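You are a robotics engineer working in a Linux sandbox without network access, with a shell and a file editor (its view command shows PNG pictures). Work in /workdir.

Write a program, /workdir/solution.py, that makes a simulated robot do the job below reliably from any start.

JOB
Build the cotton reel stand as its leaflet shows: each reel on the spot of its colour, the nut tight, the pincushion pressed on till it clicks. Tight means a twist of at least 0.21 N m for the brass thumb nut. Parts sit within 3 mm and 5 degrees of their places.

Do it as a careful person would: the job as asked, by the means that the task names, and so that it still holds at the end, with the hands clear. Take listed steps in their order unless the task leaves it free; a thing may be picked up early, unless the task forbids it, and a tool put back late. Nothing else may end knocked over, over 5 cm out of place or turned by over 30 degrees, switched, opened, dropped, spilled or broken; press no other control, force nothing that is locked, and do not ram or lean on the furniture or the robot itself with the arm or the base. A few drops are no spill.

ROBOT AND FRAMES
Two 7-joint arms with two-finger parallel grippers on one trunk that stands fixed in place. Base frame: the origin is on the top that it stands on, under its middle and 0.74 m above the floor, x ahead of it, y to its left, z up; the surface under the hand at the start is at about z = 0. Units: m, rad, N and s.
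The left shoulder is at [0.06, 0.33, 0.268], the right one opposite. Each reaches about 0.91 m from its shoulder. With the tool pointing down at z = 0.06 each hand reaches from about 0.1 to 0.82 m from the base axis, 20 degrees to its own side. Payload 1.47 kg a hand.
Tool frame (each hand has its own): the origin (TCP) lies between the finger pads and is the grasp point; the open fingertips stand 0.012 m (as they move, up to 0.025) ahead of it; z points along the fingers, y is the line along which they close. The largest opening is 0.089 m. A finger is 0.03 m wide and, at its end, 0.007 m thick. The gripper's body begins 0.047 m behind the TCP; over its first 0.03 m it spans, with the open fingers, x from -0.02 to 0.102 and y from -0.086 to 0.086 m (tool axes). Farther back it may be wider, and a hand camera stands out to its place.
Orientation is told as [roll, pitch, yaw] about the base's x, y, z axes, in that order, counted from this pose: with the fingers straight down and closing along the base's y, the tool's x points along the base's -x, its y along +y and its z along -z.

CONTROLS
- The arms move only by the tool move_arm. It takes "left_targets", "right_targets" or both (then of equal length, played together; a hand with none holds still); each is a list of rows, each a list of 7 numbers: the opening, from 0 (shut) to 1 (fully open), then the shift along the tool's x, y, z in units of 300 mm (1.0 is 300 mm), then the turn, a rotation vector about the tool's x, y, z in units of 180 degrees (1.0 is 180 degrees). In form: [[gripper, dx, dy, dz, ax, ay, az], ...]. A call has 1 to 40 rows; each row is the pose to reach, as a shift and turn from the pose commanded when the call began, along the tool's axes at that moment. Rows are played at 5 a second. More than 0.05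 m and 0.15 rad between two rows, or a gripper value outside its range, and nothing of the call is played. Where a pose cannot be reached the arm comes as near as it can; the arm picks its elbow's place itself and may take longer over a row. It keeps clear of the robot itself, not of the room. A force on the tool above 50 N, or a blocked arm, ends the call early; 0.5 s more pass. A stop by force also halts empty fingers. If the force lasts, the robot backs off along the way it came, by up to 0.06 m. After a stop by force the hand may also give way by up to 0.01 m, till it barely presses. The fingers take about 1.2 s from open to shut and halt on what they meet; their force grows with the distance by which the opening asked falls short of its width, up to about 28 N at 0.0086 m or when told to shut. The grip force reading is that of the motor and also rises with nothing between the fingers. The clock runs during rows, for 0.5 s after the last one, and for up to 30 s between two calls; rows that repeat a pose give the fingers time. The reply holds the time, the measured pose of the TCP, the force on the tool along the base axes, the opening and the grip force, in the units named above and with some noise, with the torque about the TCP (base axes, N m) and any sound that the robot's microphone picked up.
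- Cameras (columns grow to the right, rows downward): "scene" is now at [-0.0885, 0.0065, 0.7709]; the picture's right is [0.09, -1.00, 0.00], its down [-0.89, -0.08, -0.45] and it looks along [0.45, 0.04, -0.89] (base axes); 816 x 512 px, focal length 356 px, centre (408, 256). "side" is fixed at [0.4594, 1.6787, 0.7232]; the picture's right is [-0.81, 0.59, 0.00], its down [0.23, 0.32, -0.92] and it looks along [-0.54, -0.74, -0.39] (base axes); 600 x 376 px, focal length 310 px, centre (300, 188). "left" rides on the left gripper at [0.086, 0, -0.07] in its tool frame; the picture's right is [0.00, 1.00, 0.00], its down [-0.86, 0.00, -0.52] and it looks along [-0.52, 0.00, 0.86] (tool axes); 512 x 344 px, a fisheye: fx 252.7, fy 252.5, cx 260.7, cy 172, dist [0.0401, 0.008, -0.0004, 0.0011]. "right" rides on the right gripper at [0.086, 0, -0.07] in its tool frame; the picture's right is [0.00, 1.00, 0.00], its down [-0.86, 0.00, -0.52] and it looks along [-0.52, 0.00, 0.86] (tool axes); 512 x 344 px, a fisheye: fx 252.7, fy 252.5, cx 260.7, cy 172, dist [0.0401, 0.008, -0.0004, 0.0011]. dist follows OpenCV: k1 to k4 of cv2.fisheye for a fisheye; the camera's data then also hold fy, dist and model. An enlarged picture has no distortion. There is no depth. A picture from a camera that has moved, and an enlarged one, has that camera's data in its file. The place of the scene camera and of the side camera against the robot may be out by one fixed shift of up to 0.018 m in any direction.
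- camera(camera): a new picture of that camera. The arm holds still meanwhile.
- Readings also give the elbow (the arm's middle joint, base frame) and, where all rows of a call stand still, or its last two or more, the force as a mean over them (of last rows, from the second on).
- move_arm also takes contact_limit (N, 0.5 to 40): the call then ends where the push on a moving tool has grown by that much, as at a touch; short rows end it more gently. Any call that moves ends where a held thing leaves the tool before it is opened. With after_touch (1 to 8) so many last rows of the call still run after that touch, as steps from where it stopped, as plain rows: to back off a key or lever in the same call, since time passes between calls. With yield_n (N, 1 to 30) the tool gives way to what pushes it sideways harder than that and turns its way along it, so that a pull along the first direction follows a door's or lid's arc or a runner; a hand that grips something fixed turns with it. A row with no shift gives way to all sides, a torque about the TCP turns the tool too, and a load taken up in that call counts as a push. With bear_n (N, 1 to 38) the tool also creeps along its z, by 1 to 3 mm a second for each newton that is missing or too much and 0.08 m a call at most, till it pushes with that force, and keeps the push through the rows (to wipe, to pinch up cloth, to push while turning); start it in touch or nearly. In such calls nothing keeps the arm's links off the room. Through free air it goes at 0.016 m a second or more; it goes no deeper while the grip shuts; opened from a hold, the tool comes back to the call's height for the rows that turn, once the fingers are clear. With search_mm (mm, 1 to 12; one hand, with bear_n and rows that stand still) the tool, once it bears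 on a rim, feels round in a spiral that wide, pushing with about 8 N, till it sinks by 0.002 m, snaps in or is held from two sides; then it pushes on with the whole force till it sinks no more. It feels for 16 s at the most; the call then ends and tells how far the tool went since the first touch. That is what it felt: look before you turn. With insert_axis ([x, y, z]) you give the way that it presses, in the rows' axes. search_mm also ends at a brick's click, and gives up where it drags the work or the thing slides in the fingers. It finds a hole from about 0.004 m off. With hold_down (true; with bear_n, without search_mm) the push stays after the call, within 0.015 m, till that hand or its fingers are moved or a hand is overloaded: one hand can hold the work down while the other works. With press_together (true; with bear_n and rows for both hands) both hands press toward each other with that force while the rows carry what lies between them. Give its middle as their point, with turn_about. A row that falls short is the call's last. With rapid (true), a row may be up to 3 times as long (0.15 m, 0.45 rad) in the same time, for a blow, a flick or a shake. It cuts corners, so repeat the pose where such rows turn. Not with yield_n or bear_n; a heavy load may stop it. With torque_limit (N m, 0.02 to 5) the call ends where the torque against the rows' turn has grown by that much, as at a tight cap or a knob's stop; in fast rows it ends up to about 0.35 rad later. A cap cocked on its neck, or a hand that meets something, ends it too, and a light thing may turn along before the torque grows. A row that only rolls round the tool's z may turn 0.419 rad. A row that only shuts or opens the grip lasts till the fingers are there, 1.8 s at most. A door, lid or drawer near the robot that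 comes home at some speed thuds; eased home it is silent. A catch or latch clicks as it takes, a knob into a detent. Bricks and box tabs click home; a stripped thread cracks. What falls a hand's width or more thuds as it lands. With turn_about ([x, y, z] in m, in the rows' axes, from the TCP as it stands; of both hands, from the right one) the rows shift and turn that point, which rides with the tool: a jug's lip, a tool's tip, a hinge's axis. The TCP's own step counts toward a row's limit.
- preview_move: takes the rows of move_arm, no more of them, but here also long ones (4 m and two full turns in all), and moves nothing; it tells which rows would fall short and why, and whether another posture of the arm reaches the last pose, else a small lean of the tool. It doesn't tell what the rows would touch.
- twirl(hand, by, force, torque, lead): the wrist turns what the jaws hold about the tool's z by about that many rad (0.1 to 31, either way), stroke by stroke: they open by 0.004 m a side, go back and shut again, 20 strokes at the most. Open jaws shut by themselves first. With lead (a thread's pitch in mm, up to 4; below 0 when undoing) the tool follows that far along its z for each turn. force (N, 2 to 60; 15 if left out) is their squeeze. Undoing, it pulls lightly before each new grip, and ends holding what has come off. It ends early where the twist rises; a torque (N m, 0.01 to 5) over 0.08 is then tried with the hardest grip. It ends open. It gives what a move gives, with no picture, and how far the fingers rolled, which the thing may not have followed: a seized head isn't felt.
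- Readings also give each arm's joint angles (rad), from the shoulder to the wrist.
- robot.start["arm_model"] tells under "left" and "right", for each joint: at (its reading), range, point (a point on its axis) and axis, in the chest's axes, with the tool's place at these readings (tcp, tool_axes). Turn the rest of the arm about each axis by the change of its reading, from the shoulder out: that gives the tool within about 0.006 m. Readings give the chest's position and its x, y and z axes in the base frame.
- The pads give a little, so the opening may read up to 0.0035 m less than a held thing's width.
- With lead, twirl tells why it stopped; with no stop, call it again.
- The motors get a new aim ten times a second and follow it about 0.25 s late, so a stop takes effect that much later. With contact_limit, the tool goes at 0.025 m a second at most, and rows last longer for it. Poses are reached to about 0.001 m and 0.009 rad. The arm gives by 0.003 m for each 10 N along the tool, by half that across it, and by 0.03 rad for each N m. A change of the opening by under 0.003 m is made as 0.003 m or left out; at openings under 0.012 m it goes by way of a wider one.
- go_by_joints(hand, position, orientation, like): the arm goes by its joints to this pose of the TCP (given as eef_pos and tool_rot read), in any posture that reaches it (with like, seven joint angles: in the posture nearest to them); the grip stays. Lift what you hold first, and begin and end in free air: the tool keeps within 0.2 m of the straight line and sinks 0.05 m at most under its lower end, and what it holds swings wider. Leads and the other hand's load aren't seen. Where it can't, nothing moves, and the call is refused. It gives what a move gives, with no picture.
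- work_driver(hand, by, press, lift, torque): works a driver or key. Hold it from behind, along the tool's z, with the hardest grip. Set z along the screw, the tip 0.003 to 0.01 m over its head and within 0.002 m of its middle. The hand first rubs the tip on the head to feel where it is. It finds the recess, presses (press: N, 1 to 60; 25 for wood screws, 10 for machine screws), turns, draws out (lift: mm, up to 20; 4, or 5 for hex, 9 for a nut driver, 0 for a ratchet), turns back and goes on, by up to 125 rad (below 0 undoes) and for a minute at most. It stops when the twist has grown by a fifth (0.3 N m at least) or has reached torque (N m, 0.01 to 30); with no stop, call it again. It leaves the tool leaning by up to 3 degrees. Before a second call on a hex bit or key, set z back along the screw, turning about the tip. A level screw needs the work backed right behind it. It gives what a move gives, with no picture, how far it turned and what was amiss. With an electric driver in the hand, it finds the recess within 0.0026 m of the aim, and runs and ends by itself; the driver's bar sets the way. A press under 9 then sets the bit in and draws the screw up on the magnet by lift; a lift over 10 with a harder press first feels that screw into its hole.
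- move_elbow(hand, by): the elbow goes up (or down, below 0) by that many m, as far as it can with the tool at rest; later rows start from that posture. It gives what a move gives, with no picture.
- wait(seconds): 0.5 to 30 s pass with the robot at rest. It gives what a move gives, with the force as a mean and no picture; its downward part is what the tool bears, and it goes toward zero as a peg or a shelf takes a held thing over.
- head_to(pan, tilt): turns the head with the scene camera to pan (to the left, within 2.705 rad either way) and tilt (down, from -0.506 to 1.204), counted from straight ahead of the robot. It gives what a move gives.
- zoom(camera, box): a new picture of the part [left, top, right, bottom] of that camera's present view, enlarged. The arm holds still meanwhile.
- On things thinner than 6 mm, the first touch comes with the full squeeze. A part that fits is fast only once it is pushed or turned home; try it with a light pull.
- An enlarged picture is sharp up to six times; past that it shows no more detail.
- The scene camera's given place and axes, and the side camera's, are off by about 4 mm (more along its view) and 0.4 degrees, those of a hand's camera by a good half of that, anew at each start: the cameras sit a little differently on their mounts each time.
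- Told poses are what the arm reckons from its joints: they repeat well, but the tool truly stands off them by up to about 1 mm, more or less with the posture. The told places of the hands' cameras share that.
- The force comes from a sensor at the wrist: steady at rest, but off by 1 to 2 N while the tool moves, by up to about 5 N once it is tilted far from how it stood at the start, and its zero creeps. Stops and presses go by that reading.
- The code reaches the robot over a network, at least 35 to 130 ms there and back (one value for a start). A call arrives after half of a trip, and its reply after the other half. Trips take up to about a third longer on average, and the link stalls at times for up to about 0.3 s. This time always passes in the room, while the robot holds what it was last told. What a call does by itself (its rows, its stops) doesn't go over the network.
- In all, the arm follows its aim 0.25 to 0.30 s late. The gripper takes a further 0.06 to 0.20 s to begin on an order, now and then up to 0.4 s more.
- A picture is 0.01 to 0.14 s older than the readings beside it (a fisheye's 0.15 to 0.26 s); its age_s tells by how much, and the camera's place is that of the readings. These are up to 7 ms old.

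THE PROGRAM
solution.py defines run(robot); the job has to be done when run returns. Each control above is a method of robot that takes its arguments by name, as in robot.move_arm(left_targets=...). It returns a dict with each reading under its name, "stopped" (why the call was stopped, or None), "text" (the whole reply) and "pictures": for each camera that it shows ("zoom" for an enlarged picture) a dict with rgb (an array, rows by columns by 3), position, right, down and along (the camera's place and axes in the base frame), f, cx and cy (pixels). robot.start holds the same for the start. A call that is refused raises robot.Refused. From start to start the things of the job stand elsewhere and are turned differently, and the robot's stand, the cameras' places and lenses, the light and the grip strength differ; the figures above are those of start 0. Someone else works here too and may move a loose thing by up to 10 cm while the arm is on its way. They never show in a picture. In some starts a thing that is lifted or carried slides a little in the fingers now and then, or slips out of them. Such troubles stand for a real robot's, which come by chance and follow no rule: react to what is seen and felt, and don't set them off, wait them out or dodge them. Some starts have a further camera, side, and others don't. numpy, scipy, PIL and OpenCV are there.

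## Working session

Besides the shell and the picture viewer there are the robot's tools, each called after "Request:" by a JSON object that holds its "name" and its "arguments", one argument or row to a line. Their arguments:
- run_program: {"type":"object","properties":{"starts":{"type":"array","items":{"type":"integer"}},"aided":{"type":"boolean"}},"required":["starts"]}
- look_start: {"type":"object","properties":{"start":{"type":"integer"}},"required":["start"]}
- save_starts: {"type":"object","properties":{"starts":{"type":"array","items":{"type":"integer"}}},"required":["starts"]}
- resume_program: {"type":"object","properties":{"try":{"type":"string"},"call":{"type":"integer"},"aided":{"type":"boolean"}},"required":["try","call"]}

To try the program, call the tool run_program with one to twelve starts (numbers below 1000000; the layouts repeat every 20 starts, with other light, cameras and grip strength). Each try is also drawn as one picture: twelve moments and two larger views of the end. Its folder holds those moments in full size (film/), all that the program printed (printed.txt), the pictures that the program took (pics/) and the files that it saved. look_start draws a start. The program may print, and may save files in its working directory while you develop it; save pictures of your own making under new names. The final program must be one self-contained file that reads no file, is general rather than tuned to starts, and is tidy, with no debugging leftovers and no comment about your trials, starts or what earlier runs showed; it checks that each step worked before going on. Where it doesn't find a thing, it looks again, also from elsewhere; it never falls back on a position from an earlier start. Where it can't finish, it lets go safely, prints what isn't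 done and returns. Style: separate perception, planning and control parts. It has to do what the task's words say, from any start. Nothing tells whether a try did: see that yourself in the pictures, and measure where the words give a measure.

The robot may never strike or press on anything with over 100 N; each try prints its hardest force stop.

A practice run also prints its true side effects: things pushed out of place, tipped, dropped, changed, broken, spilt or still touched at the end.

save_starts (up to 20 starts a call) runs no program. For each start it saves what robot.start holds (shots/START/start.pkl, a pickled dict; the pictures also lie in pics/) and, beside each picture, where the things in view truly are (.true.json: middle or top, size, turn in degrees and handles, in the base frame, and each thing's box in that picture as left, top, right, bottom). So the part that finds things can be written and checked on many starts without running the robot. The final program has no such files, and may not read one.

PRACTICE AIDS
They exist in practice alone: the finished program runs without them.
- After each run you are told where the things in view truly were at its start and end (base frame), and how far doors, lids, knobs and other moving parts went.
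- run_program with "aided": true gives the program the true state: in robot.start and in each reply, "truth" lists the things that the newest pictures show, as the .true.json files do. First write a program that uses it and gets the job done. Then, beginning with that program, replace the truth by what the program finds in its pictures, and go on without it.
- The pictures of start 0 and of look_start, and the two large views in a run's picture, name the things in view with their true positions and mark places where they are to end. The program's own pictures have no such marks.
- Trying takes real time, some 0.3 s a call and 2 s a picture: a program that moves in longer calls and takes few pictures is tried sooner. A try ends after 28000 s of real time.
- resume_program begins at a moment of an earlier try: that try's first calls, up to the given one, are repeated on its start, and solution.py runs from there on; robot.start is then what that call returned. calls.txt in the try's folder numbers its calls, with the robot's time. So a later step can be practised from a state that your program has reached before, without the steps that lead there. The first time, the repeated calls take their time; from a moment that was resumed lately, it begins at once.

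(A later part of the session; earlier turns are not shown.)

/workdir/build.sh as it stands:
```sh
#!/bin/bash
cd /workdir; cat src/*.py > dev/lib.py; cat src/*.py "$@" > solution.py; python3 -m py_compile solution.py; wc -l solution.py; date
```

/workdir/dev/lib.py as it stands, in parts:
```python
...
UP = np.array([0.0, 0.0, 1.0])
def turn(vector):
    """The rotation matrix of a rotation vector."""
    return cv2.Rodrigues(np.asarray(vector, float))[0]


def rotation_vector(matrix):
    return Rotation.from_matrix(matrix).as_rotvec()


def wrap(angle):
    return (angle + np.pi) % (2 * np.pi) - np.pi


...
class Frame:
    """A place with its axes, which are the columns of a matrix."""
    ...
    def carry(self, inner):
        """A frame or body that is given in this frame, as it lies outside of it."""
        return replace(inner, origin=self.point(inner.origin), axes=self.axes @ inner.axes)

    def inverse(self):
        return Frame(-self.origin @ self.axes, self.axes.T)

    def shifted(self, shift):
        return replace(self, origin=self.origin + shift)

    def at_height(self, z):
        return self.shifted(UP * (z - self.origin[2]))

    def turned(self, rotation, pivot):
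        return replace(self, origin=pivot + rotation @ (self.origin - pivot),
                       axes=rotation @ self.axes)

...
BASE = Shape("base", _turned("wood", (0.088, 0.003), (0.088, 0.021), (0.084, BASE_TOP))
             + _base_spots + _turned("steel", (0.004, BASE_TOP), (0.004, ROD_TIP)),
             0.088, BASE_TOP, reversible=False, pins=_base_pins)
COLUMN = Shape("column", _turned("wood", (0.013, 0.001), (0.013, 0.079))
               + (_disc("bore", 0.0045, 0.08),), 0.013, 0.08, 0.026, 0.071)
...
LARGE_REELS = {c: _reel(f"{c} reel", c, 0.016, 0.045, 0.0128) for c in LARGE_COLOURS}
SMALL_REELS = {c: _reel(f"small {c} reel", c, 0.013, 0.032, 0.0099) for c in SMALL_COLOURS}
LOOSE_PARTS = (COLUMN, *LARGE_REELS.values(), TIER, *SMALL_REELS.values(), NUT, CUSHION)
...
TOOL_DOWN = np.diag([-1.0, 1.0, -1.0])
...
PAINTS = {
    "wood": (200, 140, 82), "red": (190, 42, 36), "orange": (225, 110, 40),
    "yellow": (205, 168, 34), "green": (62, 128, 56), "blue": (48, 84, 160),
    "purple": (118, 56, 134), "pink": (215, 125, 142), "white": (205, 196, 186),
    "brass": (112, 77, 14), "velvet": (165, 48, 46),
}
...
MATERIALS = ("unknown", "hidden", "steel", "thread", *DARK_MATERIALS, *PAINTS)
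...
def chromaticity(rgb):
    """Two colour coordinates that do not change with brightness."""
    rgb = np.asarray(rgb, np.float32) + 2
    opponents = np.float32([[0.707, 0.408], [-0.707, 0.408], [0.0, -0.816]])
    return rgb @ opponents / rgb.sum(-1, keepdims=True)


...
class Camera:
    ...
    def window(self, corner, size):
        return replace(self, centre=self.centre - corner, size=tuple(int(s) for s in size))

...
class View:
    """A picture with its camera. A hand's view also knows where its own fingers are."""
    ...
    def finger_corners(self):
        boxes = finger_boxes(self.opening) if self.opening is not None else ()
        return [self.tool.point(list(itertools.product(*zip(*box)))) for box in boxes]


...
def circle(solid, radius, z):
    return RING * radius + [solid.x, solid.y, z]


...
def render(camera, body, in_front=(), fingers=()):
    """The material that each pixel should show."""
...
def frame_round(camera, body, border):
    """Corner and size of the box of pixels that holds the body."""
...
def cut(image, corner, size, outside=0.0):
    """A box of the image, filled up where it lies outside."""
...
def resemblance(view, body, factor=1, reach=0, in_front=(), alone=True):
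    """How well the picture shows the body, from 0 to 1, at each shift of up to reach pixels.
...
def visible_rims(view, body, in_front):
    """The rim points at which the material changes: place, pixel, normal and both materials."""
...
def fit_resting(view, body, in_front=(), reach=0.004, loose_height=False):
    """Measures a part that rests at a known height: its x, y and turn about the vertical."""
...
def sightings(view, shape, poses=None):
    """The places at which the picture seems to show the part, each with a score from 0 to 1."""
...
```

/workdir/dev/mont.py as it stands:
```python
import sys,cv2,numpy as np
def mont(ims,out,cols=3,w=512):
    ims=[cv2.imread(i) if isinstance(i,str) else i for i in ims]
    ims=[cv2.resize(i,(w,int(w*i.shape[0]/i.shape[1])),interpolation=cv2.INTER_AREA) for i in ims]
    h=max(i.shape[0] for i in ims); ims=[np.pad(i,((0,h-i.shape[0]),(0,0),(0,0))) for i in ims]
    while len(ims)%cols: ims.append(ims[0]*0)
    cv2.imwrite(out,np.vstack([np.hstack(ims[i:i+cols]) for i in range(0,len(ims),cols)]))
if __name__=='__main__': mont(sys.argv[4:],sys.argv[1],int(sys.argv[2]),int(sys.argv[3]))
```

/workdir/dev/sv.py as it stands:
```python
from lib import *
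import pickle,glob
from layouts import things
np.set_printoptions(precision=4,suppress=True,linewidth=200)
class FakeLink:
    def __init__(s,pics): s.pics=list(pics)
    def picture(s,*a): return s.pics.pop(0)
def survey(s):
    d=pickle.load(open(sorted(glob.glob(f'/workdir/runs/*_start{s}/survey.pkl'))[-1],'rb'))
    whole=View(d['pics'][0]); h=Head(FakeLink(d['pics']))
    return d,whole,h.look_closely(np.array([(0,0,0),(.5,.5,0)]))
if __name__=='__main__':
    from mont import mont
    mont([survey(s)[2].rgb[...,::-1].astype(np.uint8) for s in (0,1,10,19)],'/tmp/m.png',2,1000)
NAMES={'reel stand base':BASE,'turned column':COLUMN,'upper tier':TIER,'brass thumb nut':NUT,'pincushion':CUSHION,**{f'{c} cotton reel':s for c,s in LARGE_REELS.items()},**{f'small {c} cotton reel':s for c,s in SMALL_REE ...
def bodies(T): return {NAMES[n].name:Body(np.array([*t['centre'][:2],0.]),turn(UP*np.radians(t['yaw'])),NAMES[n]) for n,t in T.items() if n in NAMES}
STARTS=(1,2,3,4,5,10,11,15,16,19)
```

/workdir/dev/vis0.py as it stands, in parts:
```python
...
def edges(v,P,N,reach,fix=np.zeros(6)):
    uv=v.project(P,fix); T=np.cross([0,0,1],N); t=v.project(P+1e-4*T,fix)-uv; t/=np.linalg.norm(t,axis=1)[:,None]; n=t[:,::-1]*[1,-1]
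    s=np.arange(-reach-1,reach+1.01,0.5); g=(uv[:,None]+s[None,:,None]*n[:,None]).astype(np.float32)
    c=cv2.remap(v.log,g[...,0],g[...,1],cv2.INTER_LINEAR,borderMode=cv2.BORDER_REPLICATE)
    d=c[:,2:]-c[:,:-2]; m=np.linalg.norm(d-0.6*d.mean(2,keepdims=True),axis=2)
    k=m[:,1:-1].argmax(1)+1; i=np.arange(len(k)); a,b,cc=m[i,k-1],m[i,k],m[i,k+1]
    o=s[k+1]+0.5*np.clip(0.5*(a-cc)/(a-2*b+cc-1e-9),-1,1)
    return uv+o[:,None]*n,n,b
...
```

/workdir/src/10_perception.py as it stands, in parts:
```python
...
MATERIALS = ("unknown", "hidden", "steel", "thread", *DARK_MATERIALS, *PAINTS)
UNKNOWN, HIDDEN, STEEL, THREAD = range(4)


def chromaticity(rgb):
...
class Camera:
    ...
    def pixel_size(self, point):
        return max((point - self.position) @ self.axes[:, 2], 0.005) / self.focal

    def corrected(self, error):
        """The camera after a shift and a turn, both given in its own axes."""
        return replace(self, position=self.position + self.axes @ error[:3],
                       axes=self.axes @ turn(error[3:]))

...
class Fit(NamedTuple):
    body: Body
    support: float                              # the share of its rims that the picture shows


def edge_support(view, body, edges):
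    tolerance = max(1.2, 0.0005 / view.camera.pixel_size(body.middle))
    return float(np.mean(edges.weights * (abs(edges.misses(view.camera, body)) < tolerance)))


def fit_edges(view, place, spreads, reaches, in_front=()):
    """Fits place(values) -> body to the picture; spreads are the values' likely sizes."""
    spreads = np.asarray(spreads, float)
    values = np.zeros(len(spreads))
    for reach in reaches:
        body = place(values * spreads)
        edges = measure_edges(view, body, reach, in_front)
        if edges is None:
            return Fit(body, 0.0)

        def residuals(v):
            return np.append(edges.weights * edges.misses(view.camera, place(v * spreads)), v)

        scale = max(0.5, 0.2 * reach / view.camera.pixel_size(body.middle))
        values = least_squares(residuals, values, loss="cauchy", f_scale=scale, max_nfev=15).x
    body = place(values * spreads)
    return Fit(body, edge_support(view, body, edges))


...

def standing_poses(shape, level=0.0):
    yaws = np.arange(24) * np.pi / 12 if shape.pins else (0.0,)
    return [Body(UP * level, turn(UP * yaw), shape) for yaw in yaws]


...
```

```bash
cd /workdir/dev; cat >> sv.py <<'EOF'
SHAPES={s.name:s for s in (BASE,*LOOSE_PARTS)}
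def overlay(v,body,k=4,border=12,in_front=(),edges=True):
    c,sz=frame_round(v.camera,body,border); m=sz.max(); c=c+(sz-m)//2
    im=cv2.warpAffine(np.clip(v.rgb[...,::-1],0,255).astype(np.uint8),np.float32([[k,0,-k*c[0]+(k-1)/2],[0,k,-k*c[1]+(k-1)/2]]),(int(m*k),int(m*k)),flags=cv2.INTER_CUBIC)
    if edges:
        for u in visible_rims(v,body,in_front)[1]: cv2.circle(im,tuple(np.int32(((u-c)*k+(k-1)/2)*16)),16,(0,255,0),-1,shift=4)
    return im
def handpics(s):
    d=pickle.load(open(sorted(glob.glob(f'/workdir/runs/*_start{s}/survey.pkl'))[-1],'rb'))
    return [(side,tag,View(p,opening=op),bodies(T)) for side,tag,op,p,T in d['hand']]
EOF
cat > t_ov.py <<'EOF'
from sv import *
from mont import mont
ims=[]
for s in (1,3,16):
    for side,tag,v,B in handpics(s):
        if tag=='cal': continue
        f=fit_resting(v,B[tag],reach=0.005)
        print(s,tag,round(v.camera.focal),((f.body.origin-B[tag].origin)*1000).round(1),round(f.support,2),round(float(resemblance(v,f.body)[0,0]),2))
        ims.append(overlay(v,f.body))
mont(ims[:24],'/tmp/m.png',6,320)
EOF
python3 t_ov.py
```

```text
1 yellow reel 501 [0.5 0.  0. ] 0.88 0.87
1 green reel 503 [ 0.1 -0.2  0. ] 0.89 0.79
1 thumb nut 517 [ 1.  -0.7  0. ] 0.69 0.89
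1 column 575 [ 1.  -0.1  0. ] 0.93 0.89
1 small white reel 324 [-1.2  0.8  0. ] 0.72 0.85
1 small pink reel 371 [-1.7  0.6  0. ] 0.72 0.77
1 small black reel 357 [-0.2  1.   0. ] 0.65 0.85
1 upper tier 626 [-0.6  0.9  0. ] 0.59 0.91
3 column 396 [-1.3 -2.6  0. ] 0.95 0.89
3 yellow reel 376 [-1.9 -2.2  0. ] 0.88 0.86
3 small black reel 380 [-0.4  2.2  0. ] 0.87 0.89
3 thumb nut 480 [ 0.1 -1.3  0. ] 0.77 0.91
3 small white reel 460 [-0.1 -0.9  0. ] 0.86 0.9
3 upper tier 367 [-0.2 -0.5  0. ] 0.95 0.95
3 small pink reel 378 [ 0.7 -1.3  0. ] 0.73 0.83
16 yellow reel 379 [ 1.8 -0.5  0. ] 0.83 0.89
16 purple reel 375 [ 1.2 -0.5  0. ] 0.78 0.77
16 column 436 [ 1.5 -0.8  0. ] 0.99 0.9
16 thumb nut 335 [0.5 1.3 0. ] 0.76 0.88
16 small white reel 380 [-0.7  0.4  0. ] 0.76 0.9
16 upper tier 456 [-0.4 -0.   0. ] 0.84 0.92
16 small pink reel 371 [-0.   0.2  0. ] 0.73 0.77
```

View /tmp/m.png

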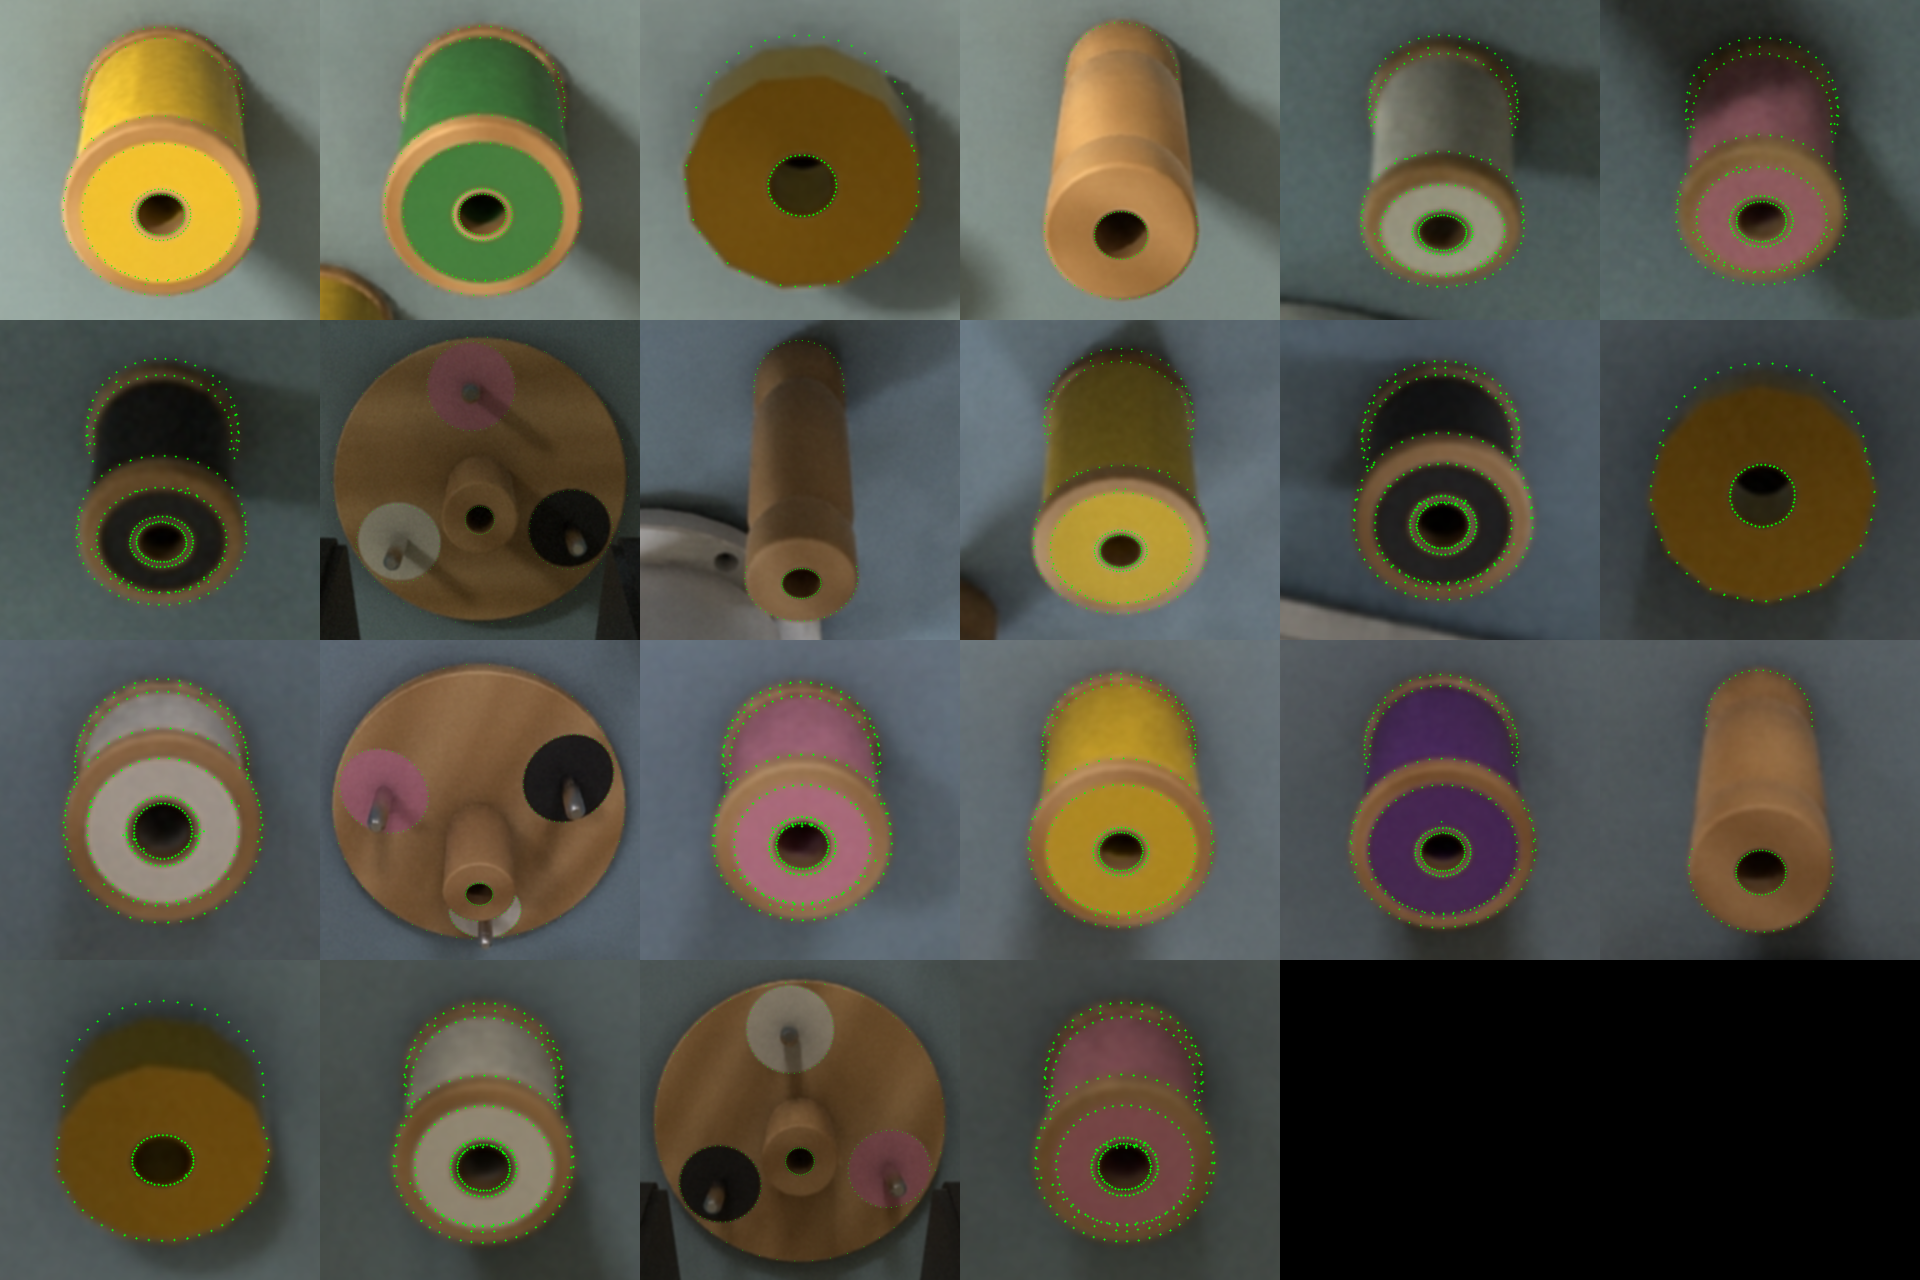

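```bash
cd /workdir; python3 - <<'EOF'
p='src/10_perception.py'; s=open(p).read()
s=s.replace('''    support: float                              # the share of its rims that the picture shows
''','''    support: float                              # the share of its rims that the picture shows
    edges: Edges = None
''')
s=s.replace("return Fit(body, edge_support(view, body, edges))","return Fit(body, edge_support(view, body, edges), edges)")
s=s.replace('''def standing_poses(''','''def calibrate(views, fits):
    """The error of a hand camera's mount, from fits of the base in views from several sides.

    Returns the error, the base's place, and the largest mean miss in any view, in metres.
    """
    first = fits[0].body.at_height(0.0)

    def place(values):
        return first.turned(turn(UP * values[8]), first.origin).shifted([*values[6:8], 0.0])

    def misses(values):
        base = place(values)
        return [fit.edges.weights * fit.edges.misses(view.told.corrected(values[:6]), base)
                * view.camera.pixel_size(base.origin) for view, fit in zip(views, fits)]

    def residuals(values):
        return np.concatenate([*misses(values), 0.001 * values[:6] / MOUNT_SPREADS]) / 0.0003

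    values = least_squares(residuals, np.zeros(9), loss="soft_l1", x_scale=0.003).x
    return values[:6], place(values), max(abs(m).mean() for m in misses(values))


def standing_poses(''')
s=s.replace('''UNKNOWN, HIDDEN, STEEL, THREAD = range(4)
''','''UNKNOWN, HIDDEN, STEEL, THREAD = range(4)
MOUNT_SPREADS = np.array([0.0015, 0.0015, 0.0025, 0.003, 0.003, 0.003])
''')
open(p,'w').write(s)
EOF
./build.sh; cd dev; cat > t_cal.py <<'EOF'
from sv import *
import sys
res={}
for s in STARTS:
    H=handpics(s)
    for hand in('left','right'):
        V=[(v,B) for side,tag,v,B in H if side==hand and tag=='cal']
        F=[fit_resting(v,B['base'],reach=0.005,loose_height=True) for v,B in V]
        e,b,m=calibrate([v for v,_ in V],F); tr=V[0][1]['base']; res[s,hand]=e
        per=[]
        for v,_ in V:
            v.camera=v.told.corrected(e); f=fit_resting(v,b,loose_height=True); per.append((f.body.origin-b.origin)*1000)
        errs=[]
        for side,tag,v,B in H:
            if side==hand and tag!='cal':
                v.camera=v.told.corrected(e); errs.append((fit_resting(v,B[tag]).body.origin-B[tag].origin)[:2]*1000)
        print(s,hand[0],(e*1000).round(1),'base',((b.origin-tr.origin)*1000).round(1)[:2],round(np.degrees(wrap(b.yaw-tr.yaw)),1),'miss',round(m*1000,2),'sup',min(round(f.support,2) for f in F),'view',abs(np.array(per)).max(0).round(1),'parts',abs(np.array(errs)).max().round(1))
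pickle.dump(res,open('mounts.pkl','wb'))
EOF
python3 t_cal.py
```

```text
1227 solution.py
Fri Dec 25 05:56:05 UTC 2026
1 l [ 0.7  0.2  3.3  0.2 -3.6  0.4] base [ 0.9 -0.4] -0.2 miss 0.13 sup 0.96 view [0.1 0.2 0.2] parts 0.9
1 r [ 0.7 -0.1 -2.7 -4.7  2.2  1.8] base [-0.2  0. ] -0.4 miss 0.2 sup 0.93 view [0.2 0.3 0.4] parts 0.8
2 l [-0.7  0.4 -3.8 -1.1 -5.2 -1.3] base [ 1.4 -0.2] 0.2 miss 0.15 sup 0.92 view [0.1 0.2 0.6] parts 1.0
2 r [ 0.1  1.1  3.5 -1.1  5.  -3.4] base [ 0.8 -0.8] 0.5 miss 0.22 sup 0.98 view [0.4 0.3 0.4] parts 1.3
3 l [-2.2 -0.3  0.7  0.1 -2.9 -1.6] base [ 0.2 -0.9] -0.3 miss 0.18 sup 0.91 view [0.1 0.1 0.8] parts 0.5
3 r [-0.  -0.6  1.3 -1.8 -2.2  3.2] base [-0.1 -1.1] -0.3 miss 0.14 sup 0.99 view [0.2 0.1 0.3] parts 1.2
4 l [-0.9  4.3  1.9 -1.5  1.6 -2.3] base [-0.5  0.6] -0.2 miss 0.19 sup 0.98 view [0.2 0.2 0.4] parts 0.9
4 r [-1.4  2.7 -1.3  0.7  1.4 -3.4] base [0.6 0.6] -0.4 miss 0.15 sup 0.78 view [0.1 0.1 0.7] parts 1.4
5 l [ 1.1 -2.5  5.2  2.4  0.7 -3.3] base [ 0.3 -0.2] 0.1 miss 0.15 sup 0.63 view [0.1 0.4 0.3] parts 0.8
5 r [ 1.6 -1.5 -0.5  5.4  2.4  0.8] base [ 0.7 -0.5] 0.0 miss 0.16 sup 0.94 view [0.2 0.2 0.2] parts 1.2
10 l [ 0.2 -0.1  3.2 -1.  -2.6 -0.9] base [ 0.5 -1.5] 0.2 miss 0.09 sup 0.98 view [0.  0.  0.1] parts 1.8
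10 r [-1.9  0.3 -0.4  1.3 -5.9  5.6] base [-0.2  0.2] 0.3 miss 0.23 sup 0.97 view [0.3 0.4 0.3] parts 1.3
11 l [ 1.  -0.5 -0.7 -0.6 -0.9 -2.4] base [-0.2  1. ] -0.1 miss 0.13 sup 0.94 view [0.1 0.2 0.4] parts 1.1
11 r [-0.5  1.5  1.3 -0.9 -2.8 -2.1] base [0.4 1.2] -0.2 miss 0.1 sup 0.67 view [0.2 0.1 0.3] parts 1.2
15 l [ 0.4  0.1  3.  -3.2 -0.4  5.7] base [0.  0.4] -0.3 miss 0.15 sup 0.91 view [0.2 0.1 0.6] parts 0.9
15 r [ 0.9 -3.4 -2.6 -0.1  0.6 -2.8] base [-0.8  0.4] -0.2 miss 0.12 sup 0.99 view [0.2 0.1 0.4] parts 1.1
16 l [-1.  -0.6  1.8  0.4  1.6 -0.9] base [0.6 0.6] 0.0 miss 0.17 sup 0.88 view [0.2 0.4 0.8] parts 1.0
16 r [ 0.1 -0.9  3.2 -1.1  0.1  3.1] base [-0.3  1.2] -0.1 miss 0.15 sup 0.98 view [0.2 0.2 0.2] parts 0.9
19 l [-0.9  0.6 -0.7 -2.8  0.3  2.2] base [ 0.  -0.7] 0.1 miss 0.13 sup 0.71 view [0.2 0.1 0.2] parts 1.0
19 r [ 0.8 -1.4 -2.8 -1.5  1.4 -0. ] base [0.2 0.4] 0.0 miss 0.14 sup 0.99 view [0.1 0.1 0.2] parts 0.6
```

```bash
cd /workdir/dev; cat > t_dim.py <<'EOF'
from sv import *
from collections import defaultdict
M=pickle.load(open('mounts.pkl','rb'))
acc=defaultdict(list); col=defaultdict(list)
def colours(v,b,cam):
    c,sz=frame_round(v.camera,b,2); L=render(v.camera.window(c,sz),b,(),v.finger_corners())
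    ch=[cut(v.chroma[...,k],c,sz,np.nan) for k in range(2)]
    for m in np.unique(L):
        if m<=THREAD: continue
        mask=cv2.erode((L==m).astype(np.uint8),np.ones((3,3),np.uint8))>0
        if mask.sum()>8:
            x=np.array([k[mask] for k in ch]); 
            if np.isfinite(x).all(): col[MATERIALS[m],cam,'spot' if b.shape.pins else 'part'].append(np.median(x,1))
for s in STARTS:
    for side,tag,v,B in handpics(s):
        v.camera=v.told.corrected(M[s,side]); b=B['base' if tag=='cal' else tag]
        f=fit_resting(v,b); e=f.edges; b=f.body; colours(v,b,'hand')
        kind='large' if b.shape in LARGE_REELS.values() else 'small' if b.shape in SMALL_REELS.values() else b.shape.name
        m=e.misses(v.camera,b)
        for so in b.shape.solids:
            for r,z in {(so.r0,so.z0),(so.r1,so.z1)}:
                d=e.local-[so.x,so.y,z]; k=(abs(np.hypot(d[:,0],d[:,1])-r)<1e-6)&(abs(d[:,2])<1e-6)&(e.weights>.5)
                if not k.any(): continue
                J=[(e._replace(local=e.local+dd*1e-4).misses(v.camera,b)-m)[k]/0.1 for dd in (d/r,UP)]
                acc[kind,round(r,4),round(z,4)].append(np.c_[J[0],J[1],m[k]]*v.camera.pixel_size(b.middle)*1000)
    d,whole,v=survey(s); B=bodies(d['truth'])
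    sh=fit_resting(v,B['base'],reach=0.02); S=sightings(v,COLUMN); sh=max(S,key=lambda x:x.score).body.origin-B['column'].origin
    for b in B.values():
        f=fit_resting(v,b.shifted(sh),reach=0.005)
        if f.support>.5: colours(v,f.body,'scene')
for k in sorted(acc):
    A=np.vstack(acc[k]); x=least_squares(lambda x:np.r_[A[:,:2]@x+A[:,2],x*.5],[0,0],loss='cauchy',f_scale=.2).x
    print(k,len(A),'dr,dz mm',x.round(2),'mad',np.median(abs(A[:,:2]@x+A[:,2])).round(2))
for k in sorted(col):
    x=np.array(col[k]); print(k,len(x),x.mean(0).round(3),'sd',x.std(0).round(3),'paint',chromaticity(PAINTS[k[0]]).round(3) if k[0] in PAINTS else '')
EOF
python3 t_dim.py
```

```text
('base', 0.0192, 0.026) 20184 dr,dz mm [0.05 0.  ] mad 0.07
('base', 0.084, 0.026) 36 dr,dz mm [-0.56 -0.21] mad 0.05
('base', 0.088, 0.003) 109 dr,dz mm [-0.21 -0.  ] mad 0.3
('base', 0.088, 0.021) 150 dr,dz mm [-0.23  0.2 ] mad 0.27
('column', 0.0045, 0.08) 473 dr,dz mm [-0.23  0.01] mad 0.11
('column', 0.013, 0.001) 257 dr,dz mm [-0.02  0.41] mad 0.16
('column', 0.013, 0.079) 299 dr,dz mm [-0.07  0.03] mad 0.08
('large', 0.0038, 0.045) 746 dr,dz mm [-0.26 -0.01] mad 0.13
('large', 0.0048, 0.045) 694 dr,dz mm [ 0.16 -0.04] mad 0.09
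('large', 0.0128, 0.045) 804 dr,dz mm [-0.09 -0.06] mad 0.06
('large', 0.0148, 0.0035) 329 dr,dz mm [-0.31  0.29] mad 0.12
('large', 0.0148, 0.0415) 193 dr,dz mm [-1.99  3.15] mad 0.1
('large', 0.016, 0.0005) 437 dr,dz mm [-0.12  0.19] mad 0.11
('large', 0.016, 0.0035) 204 dr,dz mm [ 0.02 -0.53] mad 0.24
('large', 0.016, 0.0415) 487 dr,dz mm [-0.08 -0.32] mad 0.13
('large', 0.016, 0.0445) 536 dr,dz mm [-0.09 -0.19] mad 0.12
('small', 0.0038, 0.032) 1333 dr,dz mm [-0.12 -0.04] mad 0.13
('small', 0.0048, 0.032) 588 dr,dz mm [ 0.15 -0.05] mad 0.12
('small', 0.0099, 0.032) 1342 dr,dz mm [ 0.11 -0.17] mad 0.12
('small', 0.0118, 0.0035) 670 dr,dz mm [-0.17  0.25] mad 0.13
('small', 0.0118, 0.0285) 360 dr,dz mm [-1.8   3.23] mad 0.12
('small', 0.013, 0.0005) 856 dr,dz mm [0.08 0.5 ] mad 0.12
('small', 0.013, 0.0035) 475 dr,dz mm [ 0.19 -0.93] mad 0.14
('small', 0.013, 0.0285) 864 dr,dz mm [-0.03  0.07] mad 0.14
('small', 0.013, 0.0315) 913 dr,dz mm [ 0.   -0.34] mad 0.08
('thumb nut', 0.0043, 0.014) 331 dr,dz mm [-0.27  0.56] mad 0.08
('thumb nut', 0.0148, 0.0) 15 dr,dz mm [-0.51  0.02] mad 0.13
('thumb nut', 0.0148, 0.014) 210 dr,dz mm [-0.4   0.11] mad 0.12
('upper tier', 0.0045, 0.044) 336 dr,dz mm [-0.16 -0.13] mad 0.07
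('upper tier', 0.0115, 0.044) 31 dr,dz mm [ 0.11 -0.46] mad 0.1
('upper tier', 0.0155, 0.008) 922 dr,dz mm [-0.04 -0.1 ] mad 0.16
('upper tier', 0.054, 0.0005) 116 dr,dz mm [0.01 0.36] mad 0.13
('upper tier', 0.054, 0.0075) 296 dr,dz mm [ 0.03 -0.43] mad 0.1
('black', 'hand', 'part') 9 [0.007 0.022] sd [0.008 0.018] paint 
('black', 'hand', 'spot') 7 [0.015 0.039] sd [0.01  0.027] paint 
('black', 'scene', 'part') 6 [0.017 0.039] sd [0.008 0.02 ] paint 
('black', 'scene', 'spot') 8 [0.028 0.055] sd [0.015 0.034] paint 
('blue', 'hand', 'part') 2 [-0.062 -0.194] sd [0.    0.007] paint [-0.085 -0.257]
('blue', 'hand', 'spot') 78 [-0.06  -0.195] sd [0.012 0.029] paint [-0.085 -0.257]
('blue', 'scene', 'part') 10 [-0.062 -0.198] sd [0.005 0.013] paint [-0.085 -0.257]
('blue', 'scene', 'spot') 10 [-0.065 -0.204] sd [0.004 0.011] paint [-0.085 -0.257]
('bore', 'hand', 'part') 55 [0.123 0.187] sd [0.057 0.071] paint 
('bore', 'hand', 'spot') 7 [0.13  0.211] sd [0.014 0.02 ] paint 
('bore', 'scene', 'part') 87 [0.154 0.189] sd [0.073 0.08 ] paint 
('bore', 'scene', 'spot') 8 [0.142 0.223] sd [0.013 0.019] paint 
('brass', 'hand', 'part') 7 [0.102 0.296] sd [0.01  0.011] paint [0.118 0.314]
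('brass', 'scene', 'part') 4 [0.113 0.307] sd [0.009 0.015] paint [0.118 0.314]
('green', 'hand', 'part') 3 [-0.145  0.088] sd [0.001 0.017] paint [-0.185  0.126]
('green', 'hand', 'spot') 78 [-0.146  0.087] sd [0.023 0.019] paint [-0.185  0.126]
('green', 'scene', 'part') 10 [-0.148  0.096] sd [0.01  0.011] paint [-0.185  0.126]
('green', 'scene', 'spot') 10 [-0.158  0.105] sd [0.006 0.012] paint [-0.185  0.126]
('orange', 'hand', 'part') 2 [0.176 0.218] sd [0.004 0.006] paint [0.213 0.273]
('orange', 'hand', 'spot') 78 [0.2   0.251] sd [0.019 0.027] paint [0.213 0.273]
('orange', 'scene', 'part') 10 [0.197 0.25 ] sd [0.007 0.011] paint [0.213 0.273]
('orange', 'scene', 'spot') 10 [0.214 0.27 ] sd [0.009 0.012] paint [0.213 0.273]
('pink', 'hand', 'part') 9 [0.106 0.044] sd [0.009 0.018] paint [0.13  0.047]
('pink', 'hand', 'spot') 7 [0.116 0.055] sd [0.007 0.016] paint [0.13  0.047]
('pink', 'scene', 'part') 5 [0.112 0.054] sd [0.006 0.013] paint [0.13  0.047]
('pink', 'scene', 'spot') 8 [0.124 0.065] sd [0.007 0.016] paint [0.13  0.047]
('purple', 'hand', 'part') 4 [ 0.092 -0.101] sd [0.011 0.02 ] paint [ 0.14  -0.122]
('purple', 'hand', 'spot') 78 [ 0.09  -0.111] sd [0.015 0.021] paint [ 0.14  -0.122]
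('purple', 'scene', 'part') 10 [ 0.094 -0.104] sd [0.007 0.013] paint [ 0.14  -0.122]
('purple', 'scene', 'spot') 10 [ 0.104 -0.109] sd [0.007 0.012] paint [ 0.14  -0.122]
('red', 'hand', 'part') 1 [0.249 0.148] sd [0. 0.] paint [0.382 0.238]
('red', 'hand', 'spot') 78 [0.287 0.185] sd [0.034 0.028] paint [0.382 0.238]
('red', 'scene', 'part') 10 [0.287 0.188] sd [0.014 0.012] paint [0.382 0.238]
('red', 'scene', 'spot') 10 [0.313 0.207] sd [0.012 0.014] paint [0.382 0.238]
('velvet', 'scene', 'part') 6 [0.256 0.159] sd [0.014 0.019] paint [0.312 0.186]
('white', 'hand', 'part') 10 [0.01  0.038] sd [0.007 0.013] paint [0.011 0.02 ]
('white', 'hand', 'spot') 7 [0.014 0.042] sd [0.006 0.014] paint [0.011 0.02 ]
('white', 'scene', 'part') 6 [0.014 0.037] sd [0.006 0.01 ] paint [0.011 0.02 ]
('white', 'scene', 'spot') 8 [0.02  0.048] sd [0.005 0.008] paint [0.011 0.02 ]
('wood', 'hand', 'part') 55 [0.071 0.133] sd [0.011 0.016] paint [0.099 0.168]
('wood', 'hand', 'spot') 85 [0.076 0.139] sd [0.01  0.016] paint [0.099 0.168]
('wood', 'scene', 'part') 93 [0.074 0.134] sd [0.009 0.016] paint [0.099 0.168]
('wood', 'scene', 'spot') 18 [0.085 0.154] sd [0.006 0.01 ] paint [0.099 0.168]
('yellow', 'hand', 'part') 5 [0.068 0.267] sd [0.009 0.015] paint [0.063 0.301]
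('yellow', 'hand', 'spot') 78 [0.063 0.265] sd [0.011 0.025] paint [0.063 0.301]
('yellow', 'scene', 'part') 10 [0.063 0.262] sd [0.006 0.008] paint [0.063 0.301]
('yellow', 'scene', 'spot') 10 [0.071 0.284] sd [0.007 0.011] paint [0.063 0.301]
```

```bash
cd /workdir/dev; cat > /tmp/a.py <<'EOF'
import sys; sys.path.insert(0,'/workdir/dev')
from sv import *
L=pickle.load(open('/workdir/runs/005_start0/log.pkl','rb'))
for tag,cam,r,p in L[2::2]:
    if cam=='scene': continue
    v=View(p); F=Frame(np.array(r[cam+'_eef_pos']),Rotation.from_euler('xyz',r[cam+'_tool_rot']).as_matrix()@TOOL_DOWN)
    d=F.inverse().carry(v.tool); print(tag,cam,(d.origin*1000).round(1),(rotation_vector(d.axes)*1000).round(1),round(p['f']))
def rgb(c,top):
    A=np.array([[.707,-.707,0],[.408,.408,-.816],[1,1,1]]); x=np.linalg.solve(A,[*c,1]); return tuple(int(round(t)) for t in x/x.max()*(top+2)-2)
for n,c,top in (('wood',(.076,.139),200),('red',(.29,.186),190),('orange',(.197,.248),220),('yellow',(.065,.268),205),('green',(-.149,.092),128),('blue',(-.062,-.197),160),('purple',(.094,-.106),134),('pink',(.113,.053),210),('white',(.013,.04),205),('brass',(.106,.298),130),('velvet',(.256,.159),165)): print(f'"{n}": {rgb(c,top)},',end=' ')
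EOF
python3 /tmp/a.py
```

```text
step left [-0.3 -0.3 -0.2] [0.6 0.4 0.3] 1247
step left [-0.3 -0.4 -0.1] [0.5 0.4 0.3] 1247
step left [-0.5 -0.6 -0.3] [0.9 0.3 0.3] 1247
pre left [-0.2 -0.6 -0.4] [0.6 0.3 1.1] 576
held left [-0.5 -0.8 -1.2] [ 1.8 -1.4  1. ] 532
down left [-0.1 -0.5 -0.3] [ 1.5 -0.9  1.7] 336
pre left [ 0.2 -0.9 -0.5] [-0.3 -0.2  1.4] 576
held left [ 0.6 -0.9 -1. ] [ 2.4 -0.   1.6] 532
down left [ 0.2 -0.5 -0.4] [ 0.6 -0.3  2.2] 336
grasp right [-0.9  0.3  0.2] [-0.6  1.4  1.6] 532
hover right [-0.6 -0.  -0.1] [-0.4  0.1  1.9] 336
pre right [-0.9 -0.3  0.1] [-1.6 -1.4  1.5] 576
held right [-0.4 -0.4 -0.2] [-1.2 -0.5  0.3] 532
down right [-0.7 -0.8  0.2] [-1.5  0.2  1.4] 336
"wood": (200, 151, 98), "red": (190, 62, 55), "orange": (220, 112, 49), "yellow": (205, 166, 46), "green": (70, 128, 68), "blue": (67, 95, 160), "purple": (113, 70, 134), "pink": (210, 132, 139), "white": (205, 194, 171), "brass": (130, 93, 20), "velvet": (165, 61, 57), 
```

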